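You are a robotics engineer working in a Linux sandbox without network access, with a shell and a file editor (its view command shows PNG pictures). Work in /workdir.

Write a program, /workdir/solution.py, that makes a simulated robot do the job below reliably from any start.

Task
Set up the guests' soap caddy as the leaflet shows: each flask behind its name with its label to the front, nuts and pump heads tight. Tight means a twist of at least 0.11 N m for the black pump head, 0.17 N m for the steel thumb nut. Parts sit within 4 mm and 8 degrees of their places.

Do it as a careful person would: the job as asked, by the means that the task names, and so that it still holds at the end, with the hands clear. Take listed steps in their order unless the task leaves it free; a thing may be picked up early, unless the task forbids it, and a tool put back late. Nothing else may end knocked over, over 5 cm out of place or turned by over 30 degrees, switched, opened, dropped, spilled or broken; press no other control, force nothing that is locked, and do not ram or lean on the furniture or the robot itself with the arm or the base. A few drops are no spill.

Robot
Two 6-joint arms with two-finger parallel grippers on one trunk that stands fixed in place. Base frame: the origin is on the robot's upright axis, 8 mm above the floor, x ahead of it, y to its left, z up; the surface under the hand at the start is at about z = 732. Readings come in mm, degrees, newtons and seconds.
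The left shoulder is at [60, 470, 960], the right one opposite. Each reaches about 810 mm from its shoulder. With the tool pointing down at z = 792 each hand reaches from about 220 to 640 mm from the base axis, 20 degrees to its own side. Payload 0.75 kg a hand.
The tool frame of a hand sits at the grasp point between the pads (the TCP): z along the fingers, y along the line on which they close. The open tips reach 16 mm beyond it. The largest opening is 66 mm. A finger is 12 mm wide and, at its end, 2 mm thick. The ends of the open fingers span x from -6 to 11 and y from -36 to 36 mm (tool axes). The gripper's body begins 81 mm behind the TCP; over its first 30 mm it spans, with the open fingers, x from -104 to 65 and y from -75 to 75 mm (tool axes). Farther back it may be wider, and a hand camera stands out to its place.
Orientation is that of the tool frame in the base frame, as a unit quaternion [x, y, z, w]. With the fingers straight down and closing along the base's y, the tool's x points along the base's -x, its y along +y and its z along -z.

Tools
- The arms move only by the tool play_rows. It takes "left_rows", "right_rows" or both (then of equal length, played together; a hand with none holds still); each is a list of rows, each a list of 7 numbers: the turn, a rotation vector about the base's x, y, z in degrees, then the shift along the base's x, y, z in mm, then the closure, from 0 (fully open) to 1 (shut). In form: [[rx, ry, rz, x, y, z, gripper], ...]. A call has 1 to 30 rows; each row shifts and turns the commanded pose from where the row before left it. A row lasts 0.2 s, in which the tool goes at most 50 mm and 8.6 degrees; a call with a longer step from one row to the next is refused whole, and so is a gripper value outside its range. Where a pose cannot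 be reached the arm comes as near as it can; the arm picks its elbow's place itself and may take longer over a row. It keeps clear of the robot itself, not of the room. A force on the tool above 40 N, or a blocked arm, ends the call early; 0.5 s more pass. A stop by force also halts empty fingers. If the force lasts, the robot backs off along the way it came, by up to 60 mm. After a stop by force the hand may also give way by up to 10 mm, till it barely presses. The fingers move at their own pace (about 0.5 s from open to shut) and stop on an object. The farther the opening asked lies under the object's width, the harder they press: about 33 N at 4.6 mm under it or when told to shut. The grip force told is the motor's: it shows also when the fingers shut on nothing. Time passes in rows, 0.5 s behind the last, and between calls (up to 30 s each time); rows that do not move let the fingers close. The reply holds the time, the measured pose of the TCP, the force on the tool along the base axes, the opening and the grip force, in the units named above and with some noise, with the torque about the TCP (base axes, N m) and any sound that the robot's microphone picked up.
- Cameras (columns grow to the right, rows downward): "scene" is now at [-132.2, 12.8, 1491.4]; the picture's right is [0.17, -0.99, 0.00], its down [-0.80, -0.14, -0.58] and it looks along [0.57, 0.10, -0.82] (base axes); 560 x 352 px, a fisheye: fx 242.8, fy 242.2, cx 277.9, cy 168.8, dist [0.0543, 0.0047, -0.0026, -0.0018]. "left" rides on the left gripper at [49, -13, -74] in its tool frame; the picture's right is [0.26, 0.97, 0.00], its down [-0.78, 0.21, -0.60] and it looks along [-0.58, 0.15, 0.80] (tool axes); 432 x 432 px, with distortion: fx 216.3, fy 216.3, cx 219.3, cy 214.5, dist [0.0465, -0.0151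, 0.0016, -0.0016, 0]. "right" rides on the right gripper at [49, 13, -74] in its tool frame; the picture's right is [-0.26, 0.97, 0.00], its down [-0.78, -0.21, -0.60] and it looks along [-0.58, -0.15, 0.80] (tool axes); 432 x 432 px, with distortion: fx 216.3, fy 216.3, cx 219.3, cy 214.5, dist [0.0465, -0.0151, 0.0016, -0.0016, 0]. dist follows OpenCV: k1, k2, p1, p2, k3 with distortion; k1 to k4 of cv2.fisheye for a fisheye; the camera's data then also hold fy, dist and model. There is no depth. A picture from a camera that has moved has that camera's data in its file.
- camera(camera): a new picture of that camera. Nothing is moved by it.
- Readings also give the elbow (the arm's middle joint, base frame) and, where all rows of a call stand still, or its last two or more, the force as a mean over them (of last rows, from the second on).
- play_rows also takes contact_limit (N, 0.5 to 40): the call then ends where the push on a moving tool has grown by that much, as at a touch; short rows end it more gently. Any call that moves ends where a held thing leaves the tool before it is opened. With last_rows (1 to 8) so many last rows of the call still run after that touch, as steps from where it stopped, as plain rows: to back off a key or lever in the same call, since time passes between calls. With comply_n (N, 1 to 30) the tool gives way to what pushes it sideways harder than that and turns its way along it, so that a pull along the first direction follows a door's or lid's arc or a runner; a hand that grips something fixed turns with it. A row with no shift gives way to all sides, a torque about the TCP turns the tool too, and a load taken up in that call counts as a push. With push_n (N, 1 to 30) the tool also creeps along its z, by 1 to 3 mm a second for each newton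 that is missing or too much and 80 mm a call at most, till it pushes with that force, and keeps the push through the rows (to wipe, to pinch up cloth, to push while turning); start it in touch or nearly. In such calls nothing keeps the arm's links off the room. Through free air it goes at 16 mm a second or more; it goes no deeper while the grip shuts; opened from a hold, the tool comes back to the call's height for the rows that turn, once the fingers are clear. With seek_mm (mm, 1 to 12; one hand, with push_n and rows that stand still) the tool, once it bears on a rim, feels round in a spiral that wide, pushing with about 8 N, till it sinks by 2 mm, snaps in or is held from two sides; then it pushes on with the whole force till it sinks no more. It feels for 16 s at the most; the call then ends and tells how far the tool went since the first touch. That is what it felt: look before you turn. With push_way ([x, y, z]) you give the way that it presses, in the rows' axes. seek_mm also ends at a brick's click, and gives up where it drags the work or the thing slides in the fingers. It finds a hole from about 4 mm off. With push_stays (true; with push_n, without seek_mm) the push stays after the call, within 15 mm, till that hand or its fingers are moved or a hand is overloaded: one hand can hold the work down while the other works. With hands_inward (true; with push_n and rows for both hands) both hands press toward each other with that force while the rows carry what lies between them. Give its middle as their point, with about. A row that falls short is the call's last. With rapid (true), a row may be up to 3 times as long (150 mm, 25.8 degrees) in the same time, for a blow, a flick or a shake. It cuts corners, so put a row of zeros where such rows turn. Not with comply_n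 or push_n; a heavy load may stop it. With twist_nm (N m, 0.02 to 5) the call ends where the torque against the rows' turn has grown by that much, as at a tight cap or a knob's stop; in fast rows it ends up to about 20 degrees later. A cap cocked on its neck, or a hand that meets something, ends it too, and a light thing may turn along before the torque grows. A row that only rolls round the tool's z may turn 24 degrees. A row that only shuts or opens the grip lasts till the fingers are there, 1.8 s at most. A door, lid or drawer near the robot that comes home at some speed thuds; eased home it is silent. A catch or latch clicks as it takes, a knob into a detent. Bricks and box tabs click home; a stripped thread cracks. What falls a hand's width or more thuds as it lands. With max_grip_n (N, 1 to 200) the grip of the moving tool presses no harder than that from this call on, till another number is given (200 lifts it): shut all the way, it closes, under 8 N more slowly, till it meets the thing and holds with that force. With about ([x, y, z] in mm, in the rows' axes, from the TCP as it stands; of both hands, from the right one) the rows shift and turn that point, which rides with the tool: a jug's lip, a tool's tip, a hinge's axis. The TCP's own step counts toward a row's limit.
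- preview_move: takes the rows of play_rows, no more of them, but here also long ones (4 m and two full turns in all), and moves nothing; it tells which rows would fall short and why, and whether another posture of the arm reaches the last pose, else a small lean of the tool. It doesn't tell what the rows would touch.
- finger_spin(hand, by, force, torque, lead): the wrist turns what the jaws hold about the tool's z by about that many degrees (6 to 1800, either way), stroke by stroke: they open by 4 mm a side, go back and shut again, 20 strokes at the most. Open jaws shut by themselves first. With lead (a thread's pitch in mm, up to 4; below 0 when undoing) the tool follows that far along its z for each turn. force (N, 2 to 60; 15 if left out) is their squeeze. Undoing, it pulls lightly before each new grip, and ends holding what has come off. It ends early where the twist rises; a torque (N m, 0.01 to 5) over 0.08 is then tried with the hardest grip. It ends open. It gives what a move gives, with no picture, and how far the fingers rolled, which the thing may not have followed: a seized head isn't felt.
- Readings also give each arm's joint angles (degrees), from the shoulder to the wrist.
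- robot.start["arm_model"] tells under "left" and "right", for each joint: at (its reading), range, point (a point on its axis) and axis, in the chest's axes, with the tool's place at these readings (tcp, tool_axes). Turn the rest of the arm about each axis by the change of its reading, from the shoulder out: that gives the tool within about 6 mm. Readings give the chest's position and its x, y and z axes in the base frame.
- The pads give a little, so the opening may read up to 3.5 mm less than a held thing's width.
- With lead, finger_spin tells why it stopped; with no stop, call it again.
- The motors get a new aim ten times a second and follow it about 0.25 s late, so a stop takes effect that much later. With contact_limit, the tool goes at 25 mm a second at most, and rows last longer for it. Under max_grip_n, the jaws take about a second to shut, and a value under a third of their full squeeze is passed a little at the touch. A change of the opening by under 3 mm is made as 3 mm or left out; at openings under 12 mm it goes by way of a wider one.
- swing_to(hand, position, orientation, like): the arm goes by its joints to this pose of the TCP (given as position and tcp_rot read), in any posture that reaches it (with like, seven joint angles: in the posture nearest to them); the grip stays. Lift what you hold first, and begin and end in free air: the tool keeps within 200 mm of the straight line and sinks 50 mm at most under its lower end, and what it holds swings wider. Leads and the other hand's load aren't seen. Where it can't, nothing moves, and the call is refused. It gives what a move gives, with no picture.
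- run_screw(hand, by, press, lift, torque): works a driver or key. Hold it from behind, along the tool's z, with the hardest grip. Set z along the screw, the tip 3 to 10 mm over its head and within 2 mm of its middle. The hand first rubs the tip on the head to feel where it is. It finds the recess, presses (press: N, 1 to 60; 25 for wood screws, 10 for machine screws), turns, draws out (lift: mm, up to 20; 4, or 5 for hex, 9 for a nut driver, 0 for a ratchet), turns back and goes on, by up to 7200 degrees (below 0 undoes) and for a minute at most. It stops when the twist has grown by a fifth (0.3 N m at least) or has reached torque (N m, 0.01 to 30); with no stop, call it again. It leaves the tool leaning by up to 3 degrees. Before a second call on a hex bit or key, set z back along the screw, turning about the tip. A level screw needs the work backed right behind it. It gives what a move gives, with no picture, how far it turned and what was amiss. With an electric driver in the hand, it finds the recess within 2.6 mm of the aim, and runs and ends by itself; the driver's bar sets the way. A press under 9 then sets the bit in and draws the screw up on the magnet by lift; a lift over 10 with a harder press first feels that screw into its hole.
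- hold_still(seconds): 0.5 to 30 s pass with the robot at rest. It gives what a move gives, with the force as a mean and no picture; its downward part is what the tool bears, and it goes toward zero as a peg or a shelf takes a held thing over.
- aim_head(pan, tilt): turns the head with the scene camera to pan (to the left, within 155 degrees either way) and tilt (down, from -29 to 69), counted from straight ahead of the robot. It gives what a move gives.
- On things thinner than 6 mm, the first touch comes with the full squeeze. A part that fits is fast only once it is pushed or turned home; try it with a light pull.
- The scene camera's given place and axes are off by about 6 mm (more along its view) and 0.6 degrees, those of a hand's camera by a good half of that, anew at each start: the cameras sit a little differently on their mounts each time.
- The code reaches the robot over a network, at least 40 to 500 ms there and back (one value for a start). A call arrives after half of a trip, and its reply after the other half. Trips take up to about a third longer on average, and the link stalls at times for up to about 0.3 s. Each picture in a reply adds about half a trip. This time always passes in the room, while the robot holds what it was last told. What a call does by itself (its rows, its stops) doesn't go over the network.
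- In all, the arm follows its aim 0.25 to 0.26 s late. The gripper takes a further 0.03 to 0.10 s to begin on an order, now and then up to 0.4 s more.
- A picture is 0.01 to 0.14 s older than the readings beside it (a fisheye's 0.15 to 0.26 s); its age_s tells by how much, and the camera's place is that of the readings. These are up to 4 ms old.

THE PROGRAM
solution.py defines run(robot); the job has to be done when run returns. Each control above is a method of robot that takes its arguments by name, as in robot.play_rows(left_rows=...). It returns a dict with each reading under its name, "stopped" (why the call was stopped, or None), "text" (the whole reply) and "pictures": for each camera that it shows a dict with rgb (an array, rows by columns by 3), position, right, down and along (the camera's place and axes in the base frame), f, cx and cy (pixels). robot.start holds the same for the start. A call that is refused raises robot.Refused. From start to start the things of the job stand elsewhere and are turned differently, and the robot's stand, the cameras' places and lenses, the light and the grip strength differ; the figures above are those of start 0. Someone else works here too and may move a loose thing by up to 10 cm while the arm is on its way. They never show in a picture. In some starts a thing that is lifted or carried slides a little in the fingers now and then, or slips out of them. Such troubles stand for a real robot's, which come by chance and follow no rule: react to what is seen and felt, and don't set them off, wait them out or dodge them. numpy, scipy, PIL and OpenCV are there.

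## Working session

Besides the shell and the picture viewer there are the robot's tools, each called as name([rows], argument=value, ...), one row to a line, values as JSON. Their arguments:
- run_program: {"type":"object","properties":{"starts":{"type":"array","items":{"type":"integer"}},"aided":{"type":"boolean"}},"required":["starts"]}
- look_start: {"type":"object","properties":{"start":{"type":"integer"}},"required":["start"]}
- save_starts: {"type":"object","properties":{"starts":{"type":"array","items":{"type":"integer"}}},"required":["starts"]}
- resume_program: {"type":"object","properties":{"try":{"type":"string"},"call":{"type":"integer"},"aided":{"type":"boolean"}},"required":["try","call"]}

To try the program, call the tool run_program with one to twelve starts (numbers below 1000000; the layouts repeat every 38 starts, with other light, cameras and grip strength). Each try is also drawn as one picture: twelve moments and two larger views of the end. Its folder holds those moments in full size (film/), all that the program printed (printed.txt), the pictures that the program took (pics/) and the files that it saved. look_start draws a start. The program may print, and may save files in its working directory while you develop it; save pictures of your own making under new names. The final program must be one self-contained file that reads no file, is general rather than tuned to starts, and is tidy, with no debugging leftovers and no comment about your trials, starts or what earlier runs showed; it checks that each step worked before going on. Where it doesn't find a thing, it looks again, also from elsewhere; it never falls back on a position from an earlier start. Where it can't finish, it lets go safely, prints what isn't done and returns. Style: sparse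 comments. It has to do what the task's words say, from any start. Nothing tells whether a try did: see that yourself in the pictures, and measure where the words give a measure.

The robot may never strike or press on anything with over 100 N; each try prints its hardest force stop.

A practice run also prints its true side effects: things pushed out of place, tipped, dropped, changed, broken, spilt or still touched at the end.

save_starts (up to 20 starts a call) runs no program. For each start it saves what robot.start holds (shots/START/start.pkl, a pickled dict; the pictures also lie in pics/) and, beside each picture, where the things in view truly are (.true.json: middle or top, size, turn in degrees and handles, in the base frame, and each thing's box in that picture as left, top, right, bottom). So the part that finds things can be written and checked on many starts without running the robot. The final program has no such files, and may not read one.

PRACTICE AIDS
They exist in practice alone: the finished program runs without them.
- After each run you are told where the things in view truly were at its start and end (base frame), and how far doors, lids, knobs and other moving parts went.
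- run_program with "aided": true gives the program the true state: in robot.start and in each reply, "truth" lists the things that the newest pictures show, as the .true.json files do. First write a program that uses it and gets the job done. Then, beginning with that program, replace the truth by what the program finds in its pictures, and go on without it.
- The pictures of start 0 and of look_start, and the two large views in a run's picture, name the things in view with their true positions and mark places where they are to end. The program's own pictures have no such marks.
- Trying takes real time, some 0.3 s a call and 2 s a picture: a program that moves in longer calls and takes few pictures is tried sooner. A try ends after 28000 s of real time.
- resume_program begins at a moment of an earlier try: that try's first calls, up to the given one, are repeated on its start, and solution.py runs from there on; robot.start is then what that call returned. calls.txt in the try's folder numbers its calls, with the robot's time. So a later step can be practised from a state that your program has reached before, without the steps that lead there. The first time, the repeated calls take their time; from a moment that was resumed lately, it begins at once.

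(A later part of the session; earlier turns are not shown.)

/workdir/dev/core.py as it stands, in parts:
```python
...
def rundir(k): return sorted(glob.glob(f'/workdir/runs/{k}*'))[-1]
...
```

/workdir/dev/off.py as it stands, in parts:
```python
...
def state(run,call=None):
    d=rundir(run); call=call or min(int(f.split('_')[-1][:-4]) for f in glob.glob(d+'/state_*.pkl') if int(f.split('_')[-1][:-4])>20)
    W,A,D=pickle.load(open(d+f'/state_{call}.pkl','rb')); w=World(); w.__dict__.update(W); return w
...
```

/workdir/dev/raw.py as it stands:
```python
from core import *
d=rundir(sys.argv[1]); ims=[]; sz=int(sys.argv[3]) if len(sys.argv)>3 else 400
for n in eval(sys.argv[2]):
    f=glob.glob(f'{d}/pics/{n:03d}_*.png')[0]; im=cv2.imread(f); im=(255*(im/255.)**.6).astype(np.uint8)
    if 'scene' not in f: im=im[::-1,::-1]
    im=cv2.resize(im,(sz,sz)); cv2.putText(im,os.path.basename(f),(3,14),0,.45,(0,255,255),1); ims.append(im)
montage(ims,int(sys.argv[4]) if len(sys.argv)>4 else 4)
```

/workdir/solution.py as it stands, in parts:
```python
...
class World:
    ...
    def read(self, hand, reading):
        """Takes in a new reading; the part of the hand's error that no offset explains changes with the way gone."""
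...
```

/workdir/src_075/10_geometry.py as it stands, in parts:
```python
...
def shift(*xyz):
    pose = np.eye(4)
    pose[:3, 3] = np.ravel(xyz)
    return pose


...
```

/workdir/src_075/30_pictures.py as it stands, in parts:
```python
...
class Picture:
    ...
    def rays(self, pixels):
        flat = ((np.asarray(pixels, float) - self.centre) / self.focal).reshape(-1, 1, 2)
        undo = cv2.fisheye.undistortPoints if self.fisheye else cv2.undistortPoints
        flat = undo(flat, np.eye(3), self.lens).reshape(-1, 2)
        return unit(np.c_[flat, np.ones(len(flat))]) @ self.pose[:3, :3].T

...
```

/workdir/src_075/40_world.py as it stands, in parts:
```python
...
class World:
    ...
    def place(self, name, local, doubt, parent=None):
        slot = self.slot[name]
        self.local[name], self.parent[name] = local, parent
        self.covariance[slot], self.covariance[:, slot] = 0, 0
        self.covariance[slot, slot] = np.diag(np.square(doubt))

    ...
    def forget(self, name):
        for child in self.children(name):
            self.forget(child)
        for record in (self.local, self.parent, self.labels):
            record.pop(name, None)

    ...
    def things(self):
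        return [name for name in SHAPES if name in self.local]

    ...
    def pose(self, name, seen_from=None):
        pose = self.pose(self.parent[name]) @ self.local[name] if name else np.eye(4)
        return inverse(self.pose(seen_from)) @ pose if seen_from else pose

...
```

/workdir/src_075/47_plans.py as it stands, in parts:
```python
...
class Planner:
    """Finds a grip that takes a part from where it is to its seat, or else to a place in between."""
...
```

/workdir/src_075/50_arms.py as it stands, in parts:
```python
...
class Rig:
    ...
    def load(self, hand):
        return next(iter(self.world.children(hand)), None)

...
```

View /workdir/pics/m.png

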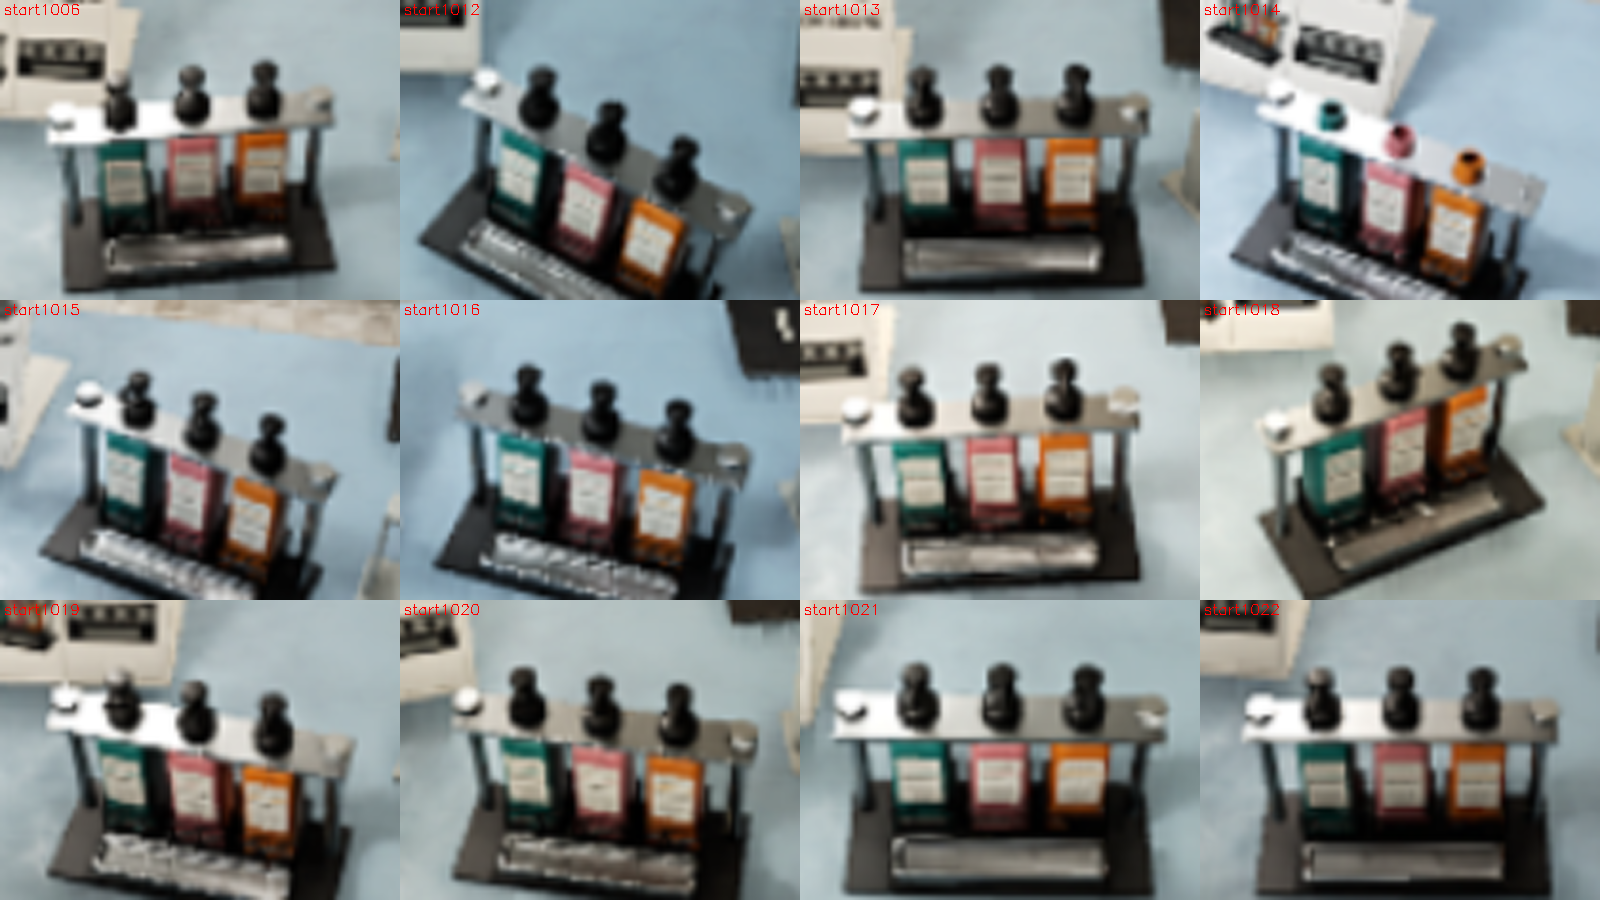

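```bash
cd /workdir/dev && cat > t41.py <<'E'
from off import *
d=rundir('075_start1014')
def ray(n,u,v):
    f=glob.glob(f'{d}/pics/{n:03d}_*.json')[0]; D=json.load(open(f)); D['rgb']=cv2.imread(f[:-4]+'png')[...,::-1]
    p=Picture('right',D,{}); return p.pose[:3,3],p.rays([[431-u*1.08,431-v*1.08]])[0]
for n,u,v in [(430,284,348),(462,249,359),(1017,322,280),(1048,333,325),(430,305,240),(462,305,262),(366,198,272),(368,232,229)]:
    o,r=ray(n,u,v); print(n,o+r*(752-o[2])/r[2],o)
w=state('071_start451',278); print(w.pose('table')[2,3])
for k in w.things():
    if k in w.local and k!='caddy': w.forget(k)
w.local['table']=shift(0,0,742)
for x in (230,215,205,195,185,175,165,155):
    w.place('first nut',shift(x,-215,0),(0,0,1,1,1,0),'table'); p=Planner(w,'first nut'); print(x,len(p.first),[(round(float(c),1),g.hand,g.lean) for c,g in p.first[:4]])
E
python3 t41.py; grep -n "^HAND = " -A8 ../src/25_parts.py
```

```text
430 [ 170.2 -188.4  752. ] [ 271.7  -63.2 1156.3]
462 [ 172.1 -188.3  752. ] [ 245.2  -99.4 1152. ]
1017 [ 165.8 -180.1  752. ] [ 394.2  -56.6 1142.3]
1048 [ 167.2 -184.2  752. ] [ 364.7  -78.2 1145.8]
430 [ 309.6 -331.4  752. ] [ 271.7  -63.2 1156.3]
462 [ 308.6 -331.9  752. ] [ 245.2  -99.4 1152. ]
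366 [ 248.3 -232.9  752. ] [ 368.3 -248.   819. ]
368 [ 186.5 -187.   752. ] [ 365.3 -247.4  816.2]
735.486479689612
230 72 [(0.1, 'right', 10), (0.2, 'right', 10), (0.2, 'right', 20), (0.2, 'right', 20)]
215 53 [(0.2, 'right', 20), (0.3, 'right', 20), (0.3, 'right', 20), (0.5, 'right', 10)]
205 44 [(0.2, 'right', 20), (0.6, 'right', 30), (0.6, 'right', 30), (0.6, 'right', 30)]
195 19 [(1.5, 'right', 30), (1.6, 'right', 38), (1.9, 'right', -30), (1.9, 'right', 45)]
185 0 []
175 0 []
165 0 []
155 0 []
107:HAND = [Solid(box(22, 75, (-108, -79))), Solid(box((-38, 24), 27, (-130, -81))),
108-        Solid(lathe([(44, -230), (44, -128)], sides=8)), Solid(box((-106, -35), 23, (-135, -100))),
109-        Solid(np.r_[box((20, 65), 28, (-111, -81)), box((42, 56), 22, (-72,))])]
110-LINK = [Solid(box(35, 35, (-30, 330)))]
111-PLATFORM = [Solid(box((-200, 175), 610, (770, 834)))]
112-CAMERA_MOUNT = {"left": shift(48.3, -12.55, -74.45) @ turn(-31.2, -23.98, 72.4),
113-                "right": shift(49.5, 13.3, -73.35) @ turn(-25.72, -33.3, 100.8)}
114-FULL_OPENING = 66
115-PAD = vec(3.5, 0, 8)
```

```bash
cd /workdir; ls runs/075_start1015/pics | grep png | sort -n | awk -F_ '$1>1350' | tr '\n' ' ' | sed 's/.png//g; s/_left/l/g; s/_right/r/g; s/_scene/S/g'
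```

```text
1360r 1372r 1389r 1406r 1414r 1421r 1428r 1436r 1446r 1452r 1460r 1469r 1479r 1490r 1499r 1508r 1516r 1523r 1532r 1540r 1549r 1559r 1568l 1569r 1572r 1574r 1576r 1582r 1586r 1587l 1589r 1590l 1602r 1603l 1608r 1609l 1611r 1612l 1619r 1620l 1624r 1628r 1630r 1632r 1640r 1644r 1645l 1648r 1649l 1660r 1661l 1665r 1666l 1670r 1671l 1678r 1679l 1691r 1692l 1704r 1705l 1717r 1718l 1729r 1730l 1742r 1743l 1755r 1756l 1768r 1769l 1784r 1785l 1793r 1805r 1816r 1828l 1842r 1853r 1863r 1873r 1884r 1900l 1912r 1923r 1934l 1949l 1959l 1969l 1981r 1993r 2004l 2005r 2008r 2010r 2012r 2016r 2020r 2021l 2023r 2024l 2034r 2035l 2039r 2040l 2044r 2045l 2053r 2054l 2058r 2062r 2064r 2066r 2072r 2077r 2078l 2080r 2081l 2094r 2095l 2098r 2099l 2102r 2103l 2111r 2112l 2119r 2129r 2140r 2151r 2161r 2172r 2182r 2193r 2204r 2215r 2231r 2240l 2241r 2244r 2246r 2249r 2253r 2258r 2259l 2260r 2261l 2270r 2271l 2273r 2274l 2277r 2278l 2285r 2286l 2294r 2304r 2315r 2324r 2333r 2345r 2356r 2369r 2381r 2387S 2390l 2392l 2394l 2396l 2398l 2401r 2403r 2405r 2407r 2409r 2412r 2424r 2435r 2447r 2457r 2466r 2479r 2491r 2506r 2521r 2527S 2530l 2532l 2534l 2536l 2538l 2541r 2543r 2545r 2547r 2549r 2552r 2562r 2572r 2582l 2583r 
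```

View /workdir/runs/075_start1015/film.png

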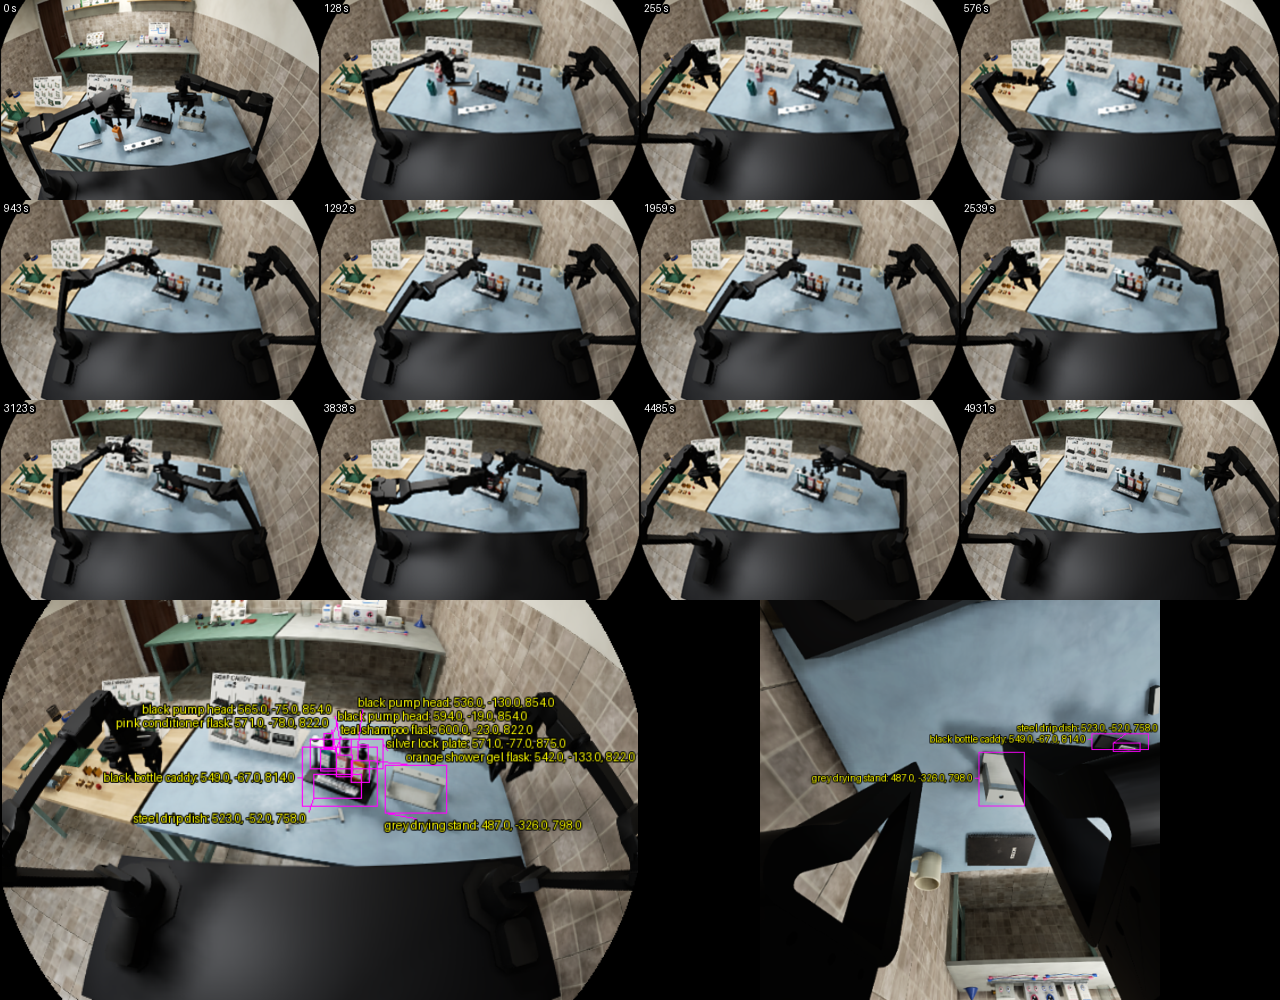

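```bash
cd /workdir/dev && python3 raw.py 075_start1015 "[1632,1640,1670,1671,1678,1679,1691,1692,1729,1730,1768,1769,1784,1785,1793,2004]" 400 4
```

```text
(no output)
```

View /workdir/pics/m.png

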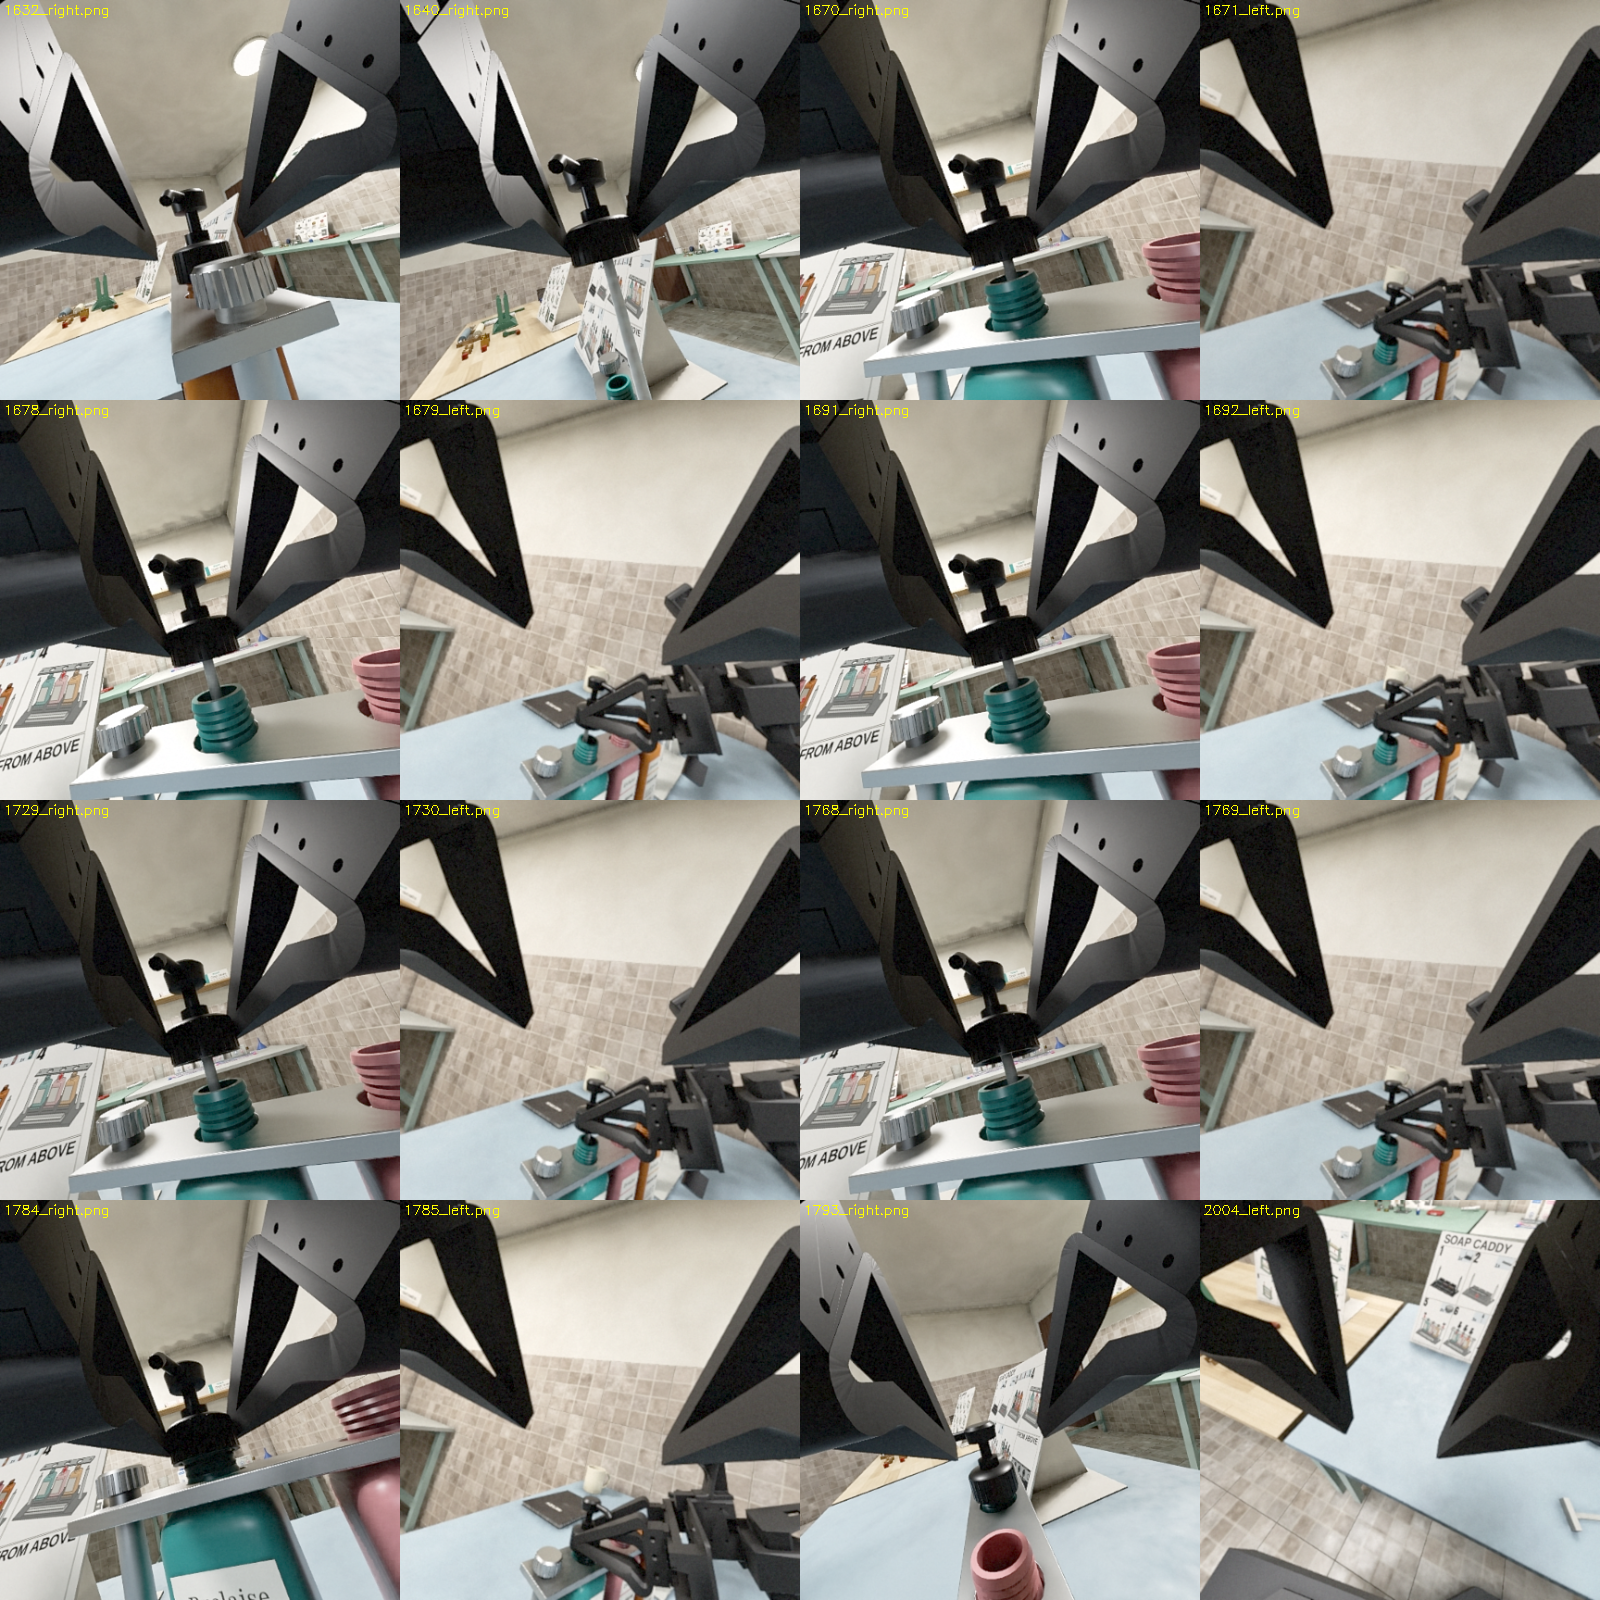

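```bash
cd /workdir && sed -n 1,40p solution.py; grep -n "#" solution.py | grep -v "# -----" | cut -c1-150; grep -n "trace\|planned\|stroked\|tried\|finished\|open(\|pickle\|print(" solution.py | cut -c1-140; python3 - <<'E'
import ast,re
s=open('/workdir/solution.py').read(); t=ast.parse(s)
names=[n.name for n in ast.walk(t) if isinstance(n,(ast.FunctionDef,ast.ClassDef))]+[x.id for n in t.body if isinstance(n,ast.Assign) for k in n.targets for x in ast.walk(k) if isinstance(x,ast.Name)]+[(a.asname or a.name) for n in t.body if isinstance(n,(ast.Import,ast.ImportFrom)) for a in n.names]
print('unused:',[n for n in names if len(re.findall(r'\b'+n+r'\b',s))<2])
for f in ast.walk(t):
    if isinstance(f,ast.FunctionDef):
        st={x.id for x in ast.walk(f) if isinstance(x,ast.Name) and isinstance(x.ctx,ast.Store)}|{a.arg for a in f.args.args}; ld={x.id for x in ast.walk(f) if isinstance(x,ast.Name) and isinstance(x.ctx,ast.Load)}
        if st-ld-{'_','self'}: print(f.name,st-ld-{'_','self'})
E
```

```text
"""Sets up the soap caddy: drip dish, flasks, lock plate, thumb nuts, pump heads.

Solid models of the parts are fitted to the edges in the pictures. One Kalman filter holds the
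places of the parts and the errors of arms and cameras, and the hands are steered by it.
Lengths are in mm, angles in degrees, poses are 4 x 4 matrices.
"""
import copy
import functools
import itertools
from collections import Counter, namedtuple

import cv2
import numpy as np
from scipy.sparse.csgraph import dijkstra
from scipy.spatial import ConvexHull, cKDTree
from scipy.spatial.transform import Rotation

HANDS = ("left", "right")
RAD = np.pi / 180
BLOCKED = 1e3
norm = np.linalg.norm


# ---------------------------------------------------------------- poses and kinematics

def vec(*numbers):
    return np.array(numbers, float)


UP = vec(0, 0, 1)
DOWNWARD = np.diag([-1.0, 1.0, -1.0, 1.0])


def unit(v):
    return v / (norm(v, axis=-1, keepdims=True) + 1e-12)


def wrap(angle, period=360):
    return (angle + period / 2) % period - period / 2

154:# Brightness range against the table's, then blueness and greenness.
172:# Weights of brightness, blueness and greenness, and a bias.
258:# In each part's own frame x runs along its length, -y is its front and z is up.
268:# start: height at which it takes; angle: from there until it is snug; snug, firm: twists in N m that end a stroke.
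272:# The leaflet's steps; within a step the order is free. yaws: the ways in which a part may face.
352:# A fallen nut stands upright or upside down, lies on its rim, or leans on its rim and its collar.
355:# How a part lies over its seat when a side or an end has stayed on the rim or on a stud.
360:# How a flat part lies over the table when it has fallen with one side on something.
566:                # Neighbouring points err alike, so a whole outline counts as a few dozen measurements.
782:# The edge of the robot's own platform, with the distance that the arms keep from it.
849:# width: between the pads; opening: of the jaws around it; tips: height of the fingertips on the part.
850:# Heights over its seat: lift, from where it comes straight down; entry, where it can catch; inside, just past that.
857:# aside: the displacements that take the part out from under something before it is lifted.
987:            # The pads square up a nut that lies a little askew to them.
999:            # It is not sure on which side of a near thing a pump's tube lies, so that is drawn out lengthwise.
1261:TOUCH = 9  # An upward force in N that the joints' friction does not reach.
1593:# How well the pictures of the whole table have to show a fallen part to warrant a closer look.
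1595:# Where a hand takes its pictures of the table: x, y toward its own side, yaw outward and lean.
1646:        # Any two long edges look somewhat like the dish.
1673:        # The hands' cameras are known well enough for a search only after they have seen something.
1953:            # A nut sinks so little that the heights at which it has caught have to tell where the stud's top is.
2030:            # The pads slip on a snug nut; a quick roll of the wrist draws it up further than a slow one.
1265:    """A step did not work and has to be tried anew."""
1940:        """Lowers a part into a seat. Where it catches, it is lifted and tried again a little to one side."""
2294:            print(f"Setback at the {task.title}: {setback}")
2323:                print(setback)
2325:        print("Not done: " + ", ".join(undone) if undone else "The caddy is set up.")
2334:        print(setback)
unused: ['run']
```

run_program(starts=[1023,1024,1025,1026,1027,1028,1029,1030,1031,1032,1033,1034])

```text
start 1023: the program ran to its end; ended at 3340 s after 1445 calls; force stops 0; side effects: none; picture: runs/076_start1023/film.png
truly, at the start (base frame, mm): black bottle caddy middle [496.0, 18.0, 807.0], turned -107.0 degrees; steel drip dish middle [377.0, 308.0, 741.0], turned -160.0 degrees; teal shampoo flask middle [644.0, 301.0, 805.0], turned -104.0 degrees; pink conditioner flask middle [463.0, 415.0, 805.0], turned 131.0 degrees; orange shower gel flask middle [598.0, 213.0, 805.0], turned -76.0 degrees; silver lock plate middle [362.0, 15.0, 751.0], turned -93.0 degrees; steel thumb nut middle [305.0, -190.0, 742.0], turned -8.0 degrees; steel thumb nut middle [276.0, -228.0, 742.0], turned -93.0 degrees; black pump head middle [387.0, -236.0,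 823.0], turned -123.0 degrees; black pump head middle [331.0, -277.0, 760.0], turned 73.0 degrees; black pump head middle [320.0, -340.0, 823.0], turned -123.0 degrees; grey plate rest middle [362.0, 15.0, 741.0], turned -93.0 degrees; grey drying stand middle [360.0, -292.0, 791.0], turned -123.0 degrees
truly, at the end (base frame, mm): black bottle caddy middle [497.0, 15.0, 807.0], turned -106.0 degrees; steel drip dish middle [468.0, 23.0, 751.0], turned 74.0 degrees; teal shampoo flask middle [538.0, 68.0, 815.0], turned -109.0 degrees; pink conditioner flask middle [521.0, 9.0, 815.0], turned -107.0 degrees; orange shower gel flask middle [504.0, -51.0, 815.0], turned -108.0 degrees; silver lock plate middle [520.0, 9.0, 868.0], turned -106.0 degrees; black pump head middle [532.0, 70.0, 847.0], turned -108.0 degrees; black pump head middle [497.0, -49.0, 847.0], turned -110.0 degrees; black pump head middle [514.0, 11.0, 847.0], turned -107.0 degrees; grey drying stand middle [358.0, -292.0, 791.0], turned -123.0 degrees
Setback at the lock plate: the plate does not sit right
Setback at the pump head on the pink flask: the right hand cannot reach so far
The caddy is set up.

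start 1024: the program ran to its end; ended at 2177 s after 1217 calls; force stops 0; side effects: none; picture: runs/076_start1024/film.png
truly, at the start (base frame, mm): black bottle caddy middle [439.0, 45.0, 808.0], turned -77.0 degrees; steel drip dish middle [283.0, 285.0, 742.0], turned 175.0 degrees; teal shampoo flask middle [436.0, 337.0, 806.0], turned -100.0 degrees; pink conditioner flask middle [444.0, 448.0, 806.0], turned -105.0 degrees; orange shower gel flask middle [448.0, 242.0, 806.0], turned -93.0 degrees; silver lock plate middle [271.0, 5.0, 752.0], turned -73.0 degrees; steel thumb nut middle [456.0, -213.0, 743.0], turned -58.0 degrees; steel thumb nut middle [387.0, -267.0, 743.0], turned -19.0 degrees; black pump head middle [530.0, -163.0, 824.0], turned -73.0 degrees; black pump head middle [548.0, -223.0, 824.0], turned -73.0 degrees; black pump head middle [567.0, -282.0, 824.0], turned -73.0 degrees; grey plate rest middle [271.0, 5.0, 742.0], turned -73.0 degrees; grey drying stand middle [555.0, -220.0, 792.0], turned -73.0 degrees
truly, at the end (base frame, mm): black bottle caddy middle [437.0, 42.0, 808.0], turned -78.0 degrees; steel drip dish middle [408.0, 35.0, 752.0], turned -78.0 degrees; teal shampoo flask middle [449.0, 108.0, 816.0], turned -79.0 degrees; pink conditioner flask middle [462.0, 48.0, 816.0], turned -78.0 degrees; orange shower gel flask middle [475.0, -13.0, 816.0], turned -80.0 degrees; silver lock plate middle [461.0, 48.0, 869.0], turned 102.0 degrees; steel thumb nut middle [439.0, 157.0, 880.0], turned -148.0 degrees; black pump head middle [442.0, 107.0, 848.0], turned -81.0 degrees; black pump head middle [455.0, 46.0, 848.0], turned -76.0 degrees; black pump head middle [468.0, -15.0, 848.0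], turned -80.0 degrees; soap caddy leaflet middle [617.0, 453.0, 868.0], turned -85.0 degrees
The caddy is set up.

start 1025: the program ran to its end; ended at 3158 s after 1536 calls; force stops 0; side effects: none; picture: runs/076_start1025/film.png
truly, at the start (base frame, mm): black bottle caddy middle [475.0, -91.0, 813.0], turned -116.0 degrees; steel drip dish middle [378.0, 264.0, 747.0], turned -157.0 degrees; teal shampoo flask middle [587.0, 213.0, 811.0], turned -109.0 degrees; pink conditioner flask middle [546.0, 352.0, 811.0], turned -66.0 degrees; orange shower gel flask middle [632.0, 78.0, 811.0], turned 91.0 degrees; silver lock plate middle [288.0, -57.0, 757.0], turned -94.0 degrees; steel thumb nut middle [334.0, -254.0, 748.0], turned -86.0 degrees; steel thumb nut middle [362.0, -327.0, 748.0], turned -111.0 degrees; black pump head middle [514.0, -296.0, 829.0], turned -95.0 degrees; black pump head middle [479.0, -371.0, 763.0], turned -178.0 degrees; black pump head middle [504.0, -420.0, 829.0], turned -95.0 degrees; grey drying stand middle [516.0, -359.0, 797.0], turned -95.0 degrees; red rubber buffer middle [456.0, 963.0, 750.0], turned -98.0 degrees; red rubber buffer middle [525.0, 953.0, 750.0], turned -98.0 degrees; grey plate rest middle [288.0, -57.0, 747.0], turned -94.0 degrees
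truly, at the end (base frame, mm): black bottle caddy middle [465.0, -91.0, 813.0], turned -117.0 degrees; steel drip dish middle [437.0, -78.0, 757.0], turned -116.0 degrees; teal shampoo flask middle [515.0, -47.0, 821.0], turned -118.0 degrees; pink conditioner flask middle [488.0, -102.0, 821.0], turned -118.0 degrees; orange shower gel flask middle [460.0, -158.0, 821.0], turned -119.0 degrees; silver lock plate middle [486.0, -102.0, 874.0], turned 63.0 degrees; steel thumb nut middle [438.0, -203.0, 885.0], turned 129.0 degrees; black pump head middle [508.0, -44.0, 853.0], turned -118.0 degrees; black pump head middle [454.0, -154.0, 853.0], turned -120.0 degrees; black pump head middle [481.0, -99.0, 853.0], turned -117.0 degrees; grey drying stand middle [516.0, -359.0, 797.0], turned -94.0 degrees
Setback at the right thumb nut: the first nut has not taken on its thread
The caddy is set up.

start 1026: the program ran to its end; ended at 1361 s after 879 calls; force stops 0; side effects: none; picture: runs/076_start1026/film.png
truly, at the start (base frame, mm): black bottle caddy middle [485.0, -100.0, 822.0], turned 71.0 degrees; steel drip dish middle [321.0, 293.0, 756.0], turned 140.0 degrees; teal shampoo flask middle [435.0, 211.0, 820.0], turned 75.0 degrees; pink conditioner flask middle [462.0, 297.0, 820.0], turned 15.0 degrees; orange shower gel flask middle [436.0, 84.0, 820.0], turned -94.0 degrees; silver lock plate middle [305.0, -84.0, 766.0], turned -116.0 degrees; black pump head middle [443.0, -347.0, 838.0], turned -114.0 degrees; black pump head middle [418.0, -404.0, 838.0], turned -114.0 degrees; black pump head middle [393.0, -460.0, 838.0], turned -114.0 degrees; grey drying stand middle [424.0, -407.0, 806.0], turned -114.0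 degrees; grey plate rest middle [305.0, -84.0, 756.0], turned -116.0 degrees; soap caddy leaflet middle [685.0, 272.0, 881.0], turned -100.0 degrees
truly, at the end (base frame, mm): black bottle caddy middle [485.0, -100.0, 822.0], turned 71.0 degrees; steel drip dish middle [515.0, -112.0, 766.0], turned 71.0 degrees; teal shampoo flask middle [441.0, -150.0, 830.0], turned 71.0 degrees; pink conditioner flask middle [460.0, -92.0, 830.0], turned 71.0 degrees; orange shower gel flask middle [481.0, -33.0, 830.0], turned 72.0 degrees; silver lock plate middle [455.0, -90.0, 894.0], turned 69.0 degrees; steel thumb nut middle [253.0, -288.0, 757.0], turned -121.0 degrees; steel thumb nut middle [276.0, -368.0, 757.0], turned -95.0 degrees; black pump head middle [443.0, -347.0, 838.0], turned -114.0 degrees; black pump head middle [418.0, -404.0, 838.0], turned -114.0 degrees; black pump head middle [393.0, -460.0, 838.0], turned -114.0 degrees; grey drying stand middle [424.0, -407.0, 806.0], turned -114.0 degrees
Setback at the drip dish: stopped in row 7 (right hand): the held thing left the tool; the commanded pose is now the measured one
Setback at the teal flask: the teal flask has slid too far in the fingers
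Setback at the teal flask: the teal flask does not go into its place
Setback at the pink flask: the pink flask did not come along
Setback at the lock plate: stopped in row 10 (right hand): the held thing left the tool; the commanded pose is now the measured one
Setback at the lock plate: the plate is not in its place
Setback at the lock plate: the plate is not in its place
Setback at the lock plate: the plate is not in its place
Setback at the lock plate: the plate is not in its place
Setback at the lock plate: the plate is not in its place
Not done: lock plate, left thumb nut, right thumb nut, pump head on the teal flask, pump head on the pink flask, pump head on the orange flask

start 1027: the program ran to its end; ended at 2182 s after 1122 calls; force stops 0; side effects: none; picture: runs/076_start1027/film.png
truly, at the start (base frame, mm): black bottle caddy middle [442.0, -67.0, 820.0], turned -101.0 degrees; steel drip dish middle [362.0, 272.0, 754.0], turned -57.0 degrees; teal shampoo flask middle [488.0, 312.0, 818.0], turned 44.0 degrees; pink conditioner flask middle [435.0, 407.0, 818.0], turned -102.0 degrees; orange shower gel flask middle [504.0, 148.0, 818.0], turned 33.0 degrees; silver lock plate middle [275.0, -57.0, 764.0], turned -68.0 degrees; black pump head middle [588.0, -176.0, 836.0], turned -102.0 degrees; black pump head middle [574.0, -236.0, 836.0], turned -102.0 degrees; black pump head middle [561.0, -297.0, 836.0], turned -102.0 degrees; grey plate rest middle [275.0, -57.0, 754.0], turned -68.0 degrees; soap caddy leaflet middle [729.0, 97.0, 880.0], turned -112.0 degrees
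truly, at the end (base frame, mm): black bottle caddy middle [442.0, -70.0, 820.0], turned -100.0 degrees; steel drip dish middle [411.0, -63.0, 764.0], turned -100.0 degrees; teal shampoo flask middle [477.0, -13.0, 828.0], turned -101.0 degrees; pink conditioner flask middle [467.0, -74.0, 828.0], turned -102.0 degrees; orange shower gel flask middle [456.0, -135.0, 828.0], turned -102.0 degrees; silver lock plate middle [467.0, -75.0, 881.0], turned -100.0 degrees; black pump head middle [470.0, -11.0, 860.0], turned -102.0 degrees; black pump head middle [460.0, -73.0, 860.0], turned -100.0 degrees; black pump head middle [449.0, -134.0, 860.0], turned -104.0 degrees
The caddy is set up.

start 1028: the program ran to its end; ended at 2655 s after 1476 calls; force stops 0; side effects: none; picture: runs/076_start1028/film.png
truly, at the start (base frame, mm): black bottle caddy middle [434.0, 149.0, 819.0], turned -91.0 degrees; steel drip dish middle [269.0, 597.0, 753.0], turned -8.0 degrees; teal shampoo flask middle [480.0, 420.0, 817.0], turned -55.0 degrees; pink conditioner flask middle [346.0, 472.0, 817.0], turned -54.0 degrees; orange shower gel flask middle [341.0, 323.0, 817.0], turned -94.0 degrees; silver lock plate middle [258.0, 136.0, 763.0], turned -101.0 degrees; steel thumb nut middle [355.0, -84.0, 754.0], turned -107.0 degrees; steel thumb nut middle [474.0, -65.0, 754.0], turned -51.0 degrees; black pump head middle [595.0, -36.0, 835.0], turned -102.0 degrees; black pump head middle [582.0, -96.0, 835.0], turned -102.0 degrees; black pump head middle [569.0, -157.0, 835.0], turned -102.0 degrees; grey drying stand middle [589.0, -98.0, 803.0], turned -102.0 degrees; grey plate rest middle [258.0, 136.0, 753.0], turned -101.0 degrees
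truly, at the end (base frame, mm): black bottle caddy middle [432.0, 150.0, 819.0], turned -91.0 degrees; steel drip dish middle [402.0, 149.0, 763.0], turned 89.0 degrees; teal shampoo flask middle [457.0, 212.0, 827.0], turned -91.0 degrees; pink conditioner flask middle [457.0, 150.0, 827.0], turned -93.0 degrees; orange shower gel flask middle [456.0, 88.0, 827.0], turned -93.0 degrees; silver lock plate middle [457.0, 149.0, 880.0], turned 89.0 degrees; steel thumb nut middle [456.0, 38.0, 891.0], turned -118.0 degrees; steel thumb nut middle [458.0, 262.0, 891.0], turned -155.0 degrees; black pump head middle [450.0, 212.0, 859.0], turned -94.0 degrees; black pump head middle [450.0, 150.0, 859.0], turned -96.0 degrees; black pump head middle [449.0, 89.0, 859.0], turned -96.0 degrees; grey plate rest middle [258.0, 136.0, 753.0], turned -101.0 degrees
Setback at the left thumb nut: the second nut is not where it was
The caddy is set up.

start 1029: the program ran to its end; ended at 2353 s after 1191 calls; force stops 0; side effects: none; picture: runs/076_start1029/film.png
truly, at the start (base frame, mm): black bottle caddy middle [442.0, 123.0, 822.0], turned -62.0 degrees; steel drip dish middle [265.0, 388.0, 756.0], turned 99.0 degrees; teal shampoo flask middle [399.0, 403.0, 820.0], turned -112.0 degrees; pink conditioner flask middle [326.0, 531.0, 820.0], turned -143.0 degrees; orange shower gel flask middle [355.0, 314.0, 820.0], turned -83.0 degrees; silver lock plate middle [261.0, 100.0, 766.0], turned -74.0 degrees; steel thumb nut middle [324.0, -74.0, 757.0], turned -45.0 degrees; steel thumb nut middle [417.0, -57.0, 757.0], turned -82.0 degrees; black pump head middle [562.0, -105.0, 838.0], turned -82.0 degrees; black pump head middle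 [570.0, -166.0, 838.0], turned -82.0 degrees; black pump head middle [579.0, -227.0, 838.0], turned -82.0 degrees; grey plate rest middle [261.0, 100.0, 756.0], turned -74.0 degrees; grey drying stand middle [577.0, -165.0, 806.0], turned -82.0 degrees; soap caddy leaflet middle [642.0, 302.0, 881.0], turned -84.0 degrees
truly, at the end (base frame, mm): black bottle caddy middle [446.0, 119.0, 822.0], turned -65.0 degrees; steel drip dish middle [419.0, 106.0, 766.0], turned -65.0 degrees; teal shampoo flask middle [442.0, 186.0, 830.0], turned -66.0 degrees; pink conditioner flask middle [468.0, 130.0, 830.0], turned -67.0 degrees; orange shower gel flask middle [495.0, 74.0, 830.0], turned -67.0 degrees; silver lock plate middle [468.0, 129.0, 883.0], turned 115.0 degrees; steel thumb nut middle [516.0, 29.0, 894.0], turned -90.0 degrees; black pump head middle [436.0, 183.0, 862.0], turned -66.0 degrees; black pump head middle [462.0, 127.0, 862.0], turned -67.0 degrees; black pump head middle [488.0, 71.0, 862.0], turned -66.0 degrees
The caddy is set up.

start 1030: the program ran to its end; ended at 2471 s after 1238 calls; force stops 0; side effects: none; picture: runs/076_start1030/film.png
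truly, at the start (base frame, mm): black bottle caddy middle [415.0, 8.0, 815.0], turned -73.0 degrees; steel drip dish middle [337.0, 338.0, 749.0], turned -99.0 degrees; teal shampoo flask middle [514.0, 197.0, 813.0], turned -97.0 degrees; pink conditioner flask middle [452.0, 298.0, 813.0], turned 95.0 degrees; orange shower gel flask middle [424.0, 204.0, 813.0], turned 28.0 degrees; silver lock plate middle [251.0, 21.0, 759.0], turned -104.0 degrees; steel thumb nut middle [304.0, -217.0, 750.0], turned -136.0 degrees; steel thumb nut middle [413.0, -330.0, 750.0], turned -102.0 degrees; black pump head middle [546.0, -212.0, 831.0], turned -115.0 degrees; black pump head middle [520.0, -268.0, 831.0], turned -115.0 degrees; black pump head middle [494.0, -324.0, 831.0], turned -115.0 degrees; grey plate rest middle [251.0, 21.0, 749.0], turned -104.0 degrees; grey drying stand middle [527.0, -271.0, 799.0], turned -115.0 degrees; soap caddy leaflet middle [694.0, 186.0, 875.0], turned -101.0 degrees
truly, at the end (base frame, mm): black bottle caddy middle [419.0, 6.0, 815.0], turned -73.0 degrees; steel drip dish middle [390.0, -4.0, 759.0], turned -73.0 degrees; teal shampoo flask middle [425.0, 72.0, 823.0], turned -76.0 degrees; pink conditioner flask middle [443.0, 13.0, 823.0], turned -75.0 degrees; orange shower gel flask middle [461.0, -47.0, 823.0], turned -74.0 degrees; silver lock plate middle [443.0, 14.0, 876.0], turned -73.0 degrees; black pump head middle [418.0, 71.0, 855.0], turned -77.0 degrees; black pump head middle [436.0, 11.0, 855.0], turned -76.0 degrees; black pump head middle [454.0, -49.0, 855.0], turned -74.0 degrees; grey drying stand middle [527.0, -271.0, 799.0], turned -115.0 degrees
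The caddy is set up.

start 1031: the program ran to its end; ended at 2794 s after 1229 calls; force stops 0; side effects: none; picture: runs/076_start1031/film.png
truly, at the start (base frame, mm): black bottle caddy middle [492.0, -286.0, 813.0], turned -116.0 degrees; steel drip dish middle [430.0, 169.0, 747.0], turned -102.0 degrees; teal shampoo flask middle [644.0, -125.0, 811.0], turned -116.0 degrees; pink conditioner flask middle [631.0, -32.0, 811.0], turned 165.0 degrees; orange shower gel flask middle [472.0, -93.0, 811.0], turned 163.0 degrees; silver lock plate middle [287.0, -263.0, 757.0], turned -80.0 degrees; steel thumb nut middle [377.0, -505.0, 748.0], turned 86.0 degrees; steel thumb nut middle [253.0, -448.0, 748.0], turned -131.0 degrees; black pump head middle [468.0, -523.0, 829.0], turned -76.0 degrees; black pump head middle [483.0, -584.0, 829.0], turned -76.0 degrees; black pump head middle [498.0, -644.0, 829.0], turned -76.0 degrees; grey plate rest middle [287.0, -263.0, 747.0], turned -80.0 degrees; grey drying stand middle [490.0, -582.0, 797.0], turned -76.0 degrees
truly, at the end (base frame, mm): black bottle caddy middle [484.0, -285.0, 813.0], turned -117.0 degrees; steel drip dish middle [458.0, -270.0, 757.0], turned 63.0 degrees; teal shampoo flask middle [534.0, -241.0, 821.0], turned -118.0 degrees; pink conditioner flask middle [506.0, -296.0, 821.0], turned -119.0 degrees; orange shower gel flask middle [478.0, -351.0, 821.0], turned -118.0 degrees; silver lock plate middle [507.0, -295.0, 874.0], turned 63.0 degrees; steel thumb nut middle [455.0, -396.0, 885.0], turned 99.0 degrees; black pump head middle [528.0, -237.0, 853.0], turned -119.0 degrees; black pump head middle [500.0, -292.0, 853.0], turned -120.0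 degrees; black pump head middle [472.0, -347.0, 853.0], turned -119.0 degrees; grey plate rest middle [287.0, -263.0, 747.0], turned -81.0 degrees; grey drying stand middle [489.0, -582.0, 797.0], turned -76.0 degrees
Setback at the pink flask: the pink flask did not come along
The caddy is set up.

start 1032: the program ran to its end; ended at 2708 s after 1527 calls; force stops 0; side effects: none; picture: runs/076_start1032/film.png
truly, at the start (base frame, mm): black bottle caddy middle [514.0, 2.0, 807.0], turned -86.0 degrees; steel drip dish middle [329.0, 273.0, 741.0], turned 81.0 degrees; teal shampoo flask middle [625.0, 320.0, 805.0], turned -102.0 degrees; pink conditioner flask middle [483.0, 367.0, 805.0], turned 54.0 degrees; orange shower gel flask middle [593.0, 195.0, 805.0], turned -75.0 degrees; silver lock plate middle [324.0, 18.0, 751.0], turned -117.0 degrees; steel thumb nut middle [333.0, -142.0, 741.0], turned -107.0 degrees; steel thumb nut middle [400.0, -275.0, 741.0], turned -129.0 degrees; black pump head middle [498.0, -248.0, 823.0], turned -71.0 degrees; black pump head middle [518.0, -307.0, 823.0], turned -71.0 degrees; black pump head middle [537.0, -393.0, 754.0], turned -100.0 degrees; grey plate rest middle [324.0, 18.0, 741.0], turned -117.0 degrees; grey drying stand middle [525.0, -305.0, 791.0], turned -71.0 degrees
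truly, at the end (base frame, mm): black bottle caddy middle [511.0, 0.0, 807.0], turned -86.0 degrees; steel drip dish middle [481.0, -3.0, 751.0], turned -87.0 degrees; teal shampoo flask middle [532.0, 64.0, 815.0], turned -89.0 degrees; pink conditioner flask middle [536.0, 1.0, 815.0], turned -87.0 degrees; orange shower gel flask middle [540.0, -61.0, 815.0], turned -87.0 degrees; silver lock plate middle [535.0, 3.0, 868.0], turned -87.0 degrees; black pump head middle [525.0, 64.0, 847.0], turned -91.0 degrees; black pump head middle [529.0, 0.0, 847.0], turned -83.0 degrees; black pump head middle [533.0, -61.0, 847.0], turned -87.0 degrees; grey drying stand middle [526.0, -304.0, 791.0], turned -70.0 degrees
Setback at the orange flask: the orange flask does not go into its place
The caddy is set up.

start 1033: the program ran to its end; ended at 2425 s after 1338 calls; force stops 0; side effects: none; picture: runs/076_start1033/film.png
truly, at the start (base frame, mm): black bottle caddy middle [519.0, 148.0, 806.0], turned -72.0 degrees; steel drip dish middle [386.0, 371.0, 740.0], turned 92.0 degrees; teal shampoo flask middle [562.0, 363.0, 804.0], turned -80.0 degrees; pink conditioner flask middle [343.0, 516.0, 804.0], turned -168.0 degrees; orange shower gel flask middle [473.0, 332.0, 804.0], turned 71.0 degrees; silver lock plate middle [324.0, 141.0, 750.0], turned -77.0 degrees; steel thumb nut middle [430.0, -8.0, 741.0], turned 2.0 degrees; steel thumb nut middle [477.0, -212.0, 741.0], turned -64.0 degrees; black pump head middle [616.0, -90.0, 822.0], turned -64.0 degrees; black pump head middle [643.0, -145.0, 822.0], turned -64.0 degrees; black pump head middle [670.0, -201.0, 822.0], turned -64.0 degrees; grey plate rest middle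 [324.0, 141.0, 740.0], turned -77.0 degrees; grey drying stand middle [650.0, -142.0, 790.0], turned -64.0 degrees; soap caddy leaflet middle [733.0, 432.0, 865.0], turned -84.0 degrees
truly, at the end (base frame, mm): black bottle caddy middle [519.0, 145.0, 806.0], turned -76.0 degrees; steel drip dish middle [490.0, 137.0, 750.0], turned 104.0 degrees; teal shampoo flask middle [528.0, 211.0, 814.0], turned -76.0 degrees; pink conditioner flask middle [543.0, 151.0, 814.0], turned -79.0 degrees; orange shower gel flask middle [558.0, 90.0, 814.0], turned -78.0 degrees; silver lock plate middle [542.0, 152.0, 867.0], turned 104.0 degrees; steel thumb nut middle [570.0, 42.0, 878.0], turned -21.0 degrees; black pump head middle [521.0, 210.0, 846.0], turned -77.0 degrees; black pump head middle [536.0, 150.0, 846.0], turned -83.0 degrees; black pump head middle [551.0, 89.0, 846.0], turned -78.0 degrees; grey plate rest middle [324.0, 141.0, 740.0], turned -77.0 degrees
The caddy is set up.

start 1034: the program ran to its end; ended at 2060 s after 1116 calls; force stops 0; side effects: none; picture: runs/076_start1034/film.png
truly, at the start (base frame, mm): black bottle caddy middle [463.0, -64.0, 819.0], turned -89.0 degrees; steel drip dish middle [354.0, 239.0, 753.0], turned -123.0 degrees; teal shampoo flask middle [512.0, 251.0, 817.0], turned -114.0 degrees; pink conditioner flask middle [496.0, 338.0, 817.0], turned -100.0 degrees; orange shower gel flask middle [513.0, 149.0, 817.0], turned 6.0 degrees; silver lock plate middle [298.0, -32.0, 763.0], turned -76.0 degrees; steel thumb nut middle [232.0, -202.0, 754.0], turned -34.0 degrees; steel thumb nut middle [340.0, -297.0, 754.0], turned -64.0 degrees; black pump head middle [447.0, -323.0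, 835.0], turned -103.0 degrees; black pump head middle [434.0, -383.0, 835.0], turned -103.0 degrees; black pump head middle [420.0, -444.0, 835.0], turned -103.0 degrees; grey plate rest middle [298.0, -32.0, 753.0], turned -76.0 degrees; grey drying stand middle [440.0, -385.0, 803.0], turned -103.0 degrees; red rubber buffer middle [446.0, 966.0, 756.0], turned -99.0 degrees; red rubber buffer middle [515.0, 956.0, 756.0], turned -99.0 degrees
truly, at the end (base frame, mm): black bottle caddy middle [464.0, -69.0, 819.0], turned -90.0 degrees; steel drip dish middle [434.0, -70.0, 763.0], turned -90.0 degrees; teal shampoo flask middle [489.0, -6.0, 827.0], turned -91.0 degrees; pink conditioner flask middle [489.0, -68.0, 827.0], turned -92.0 degrees; orange shower gel flask middle [490.0, -130.0, 827.0], turned -90.0 degrees; silver lock plate middle [489.0, -70.0, 880.0], turned -90.0 degrees; black pump head middle [482.0, -6.0, 859.0], turned -93.0 degrees; black pump head middle [482.0, -68.0, 859.0], turned -95.0 degrees; black pump head middle [483.0, -130.0, 859.0], turned -91.0 degrees; grey drying stand middle [440.0, -385.0, 803.0], turned -103.0 degrees
Setback at the orange flask: the orange flask has slid too far in the fingers
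The caddy is set up.
```

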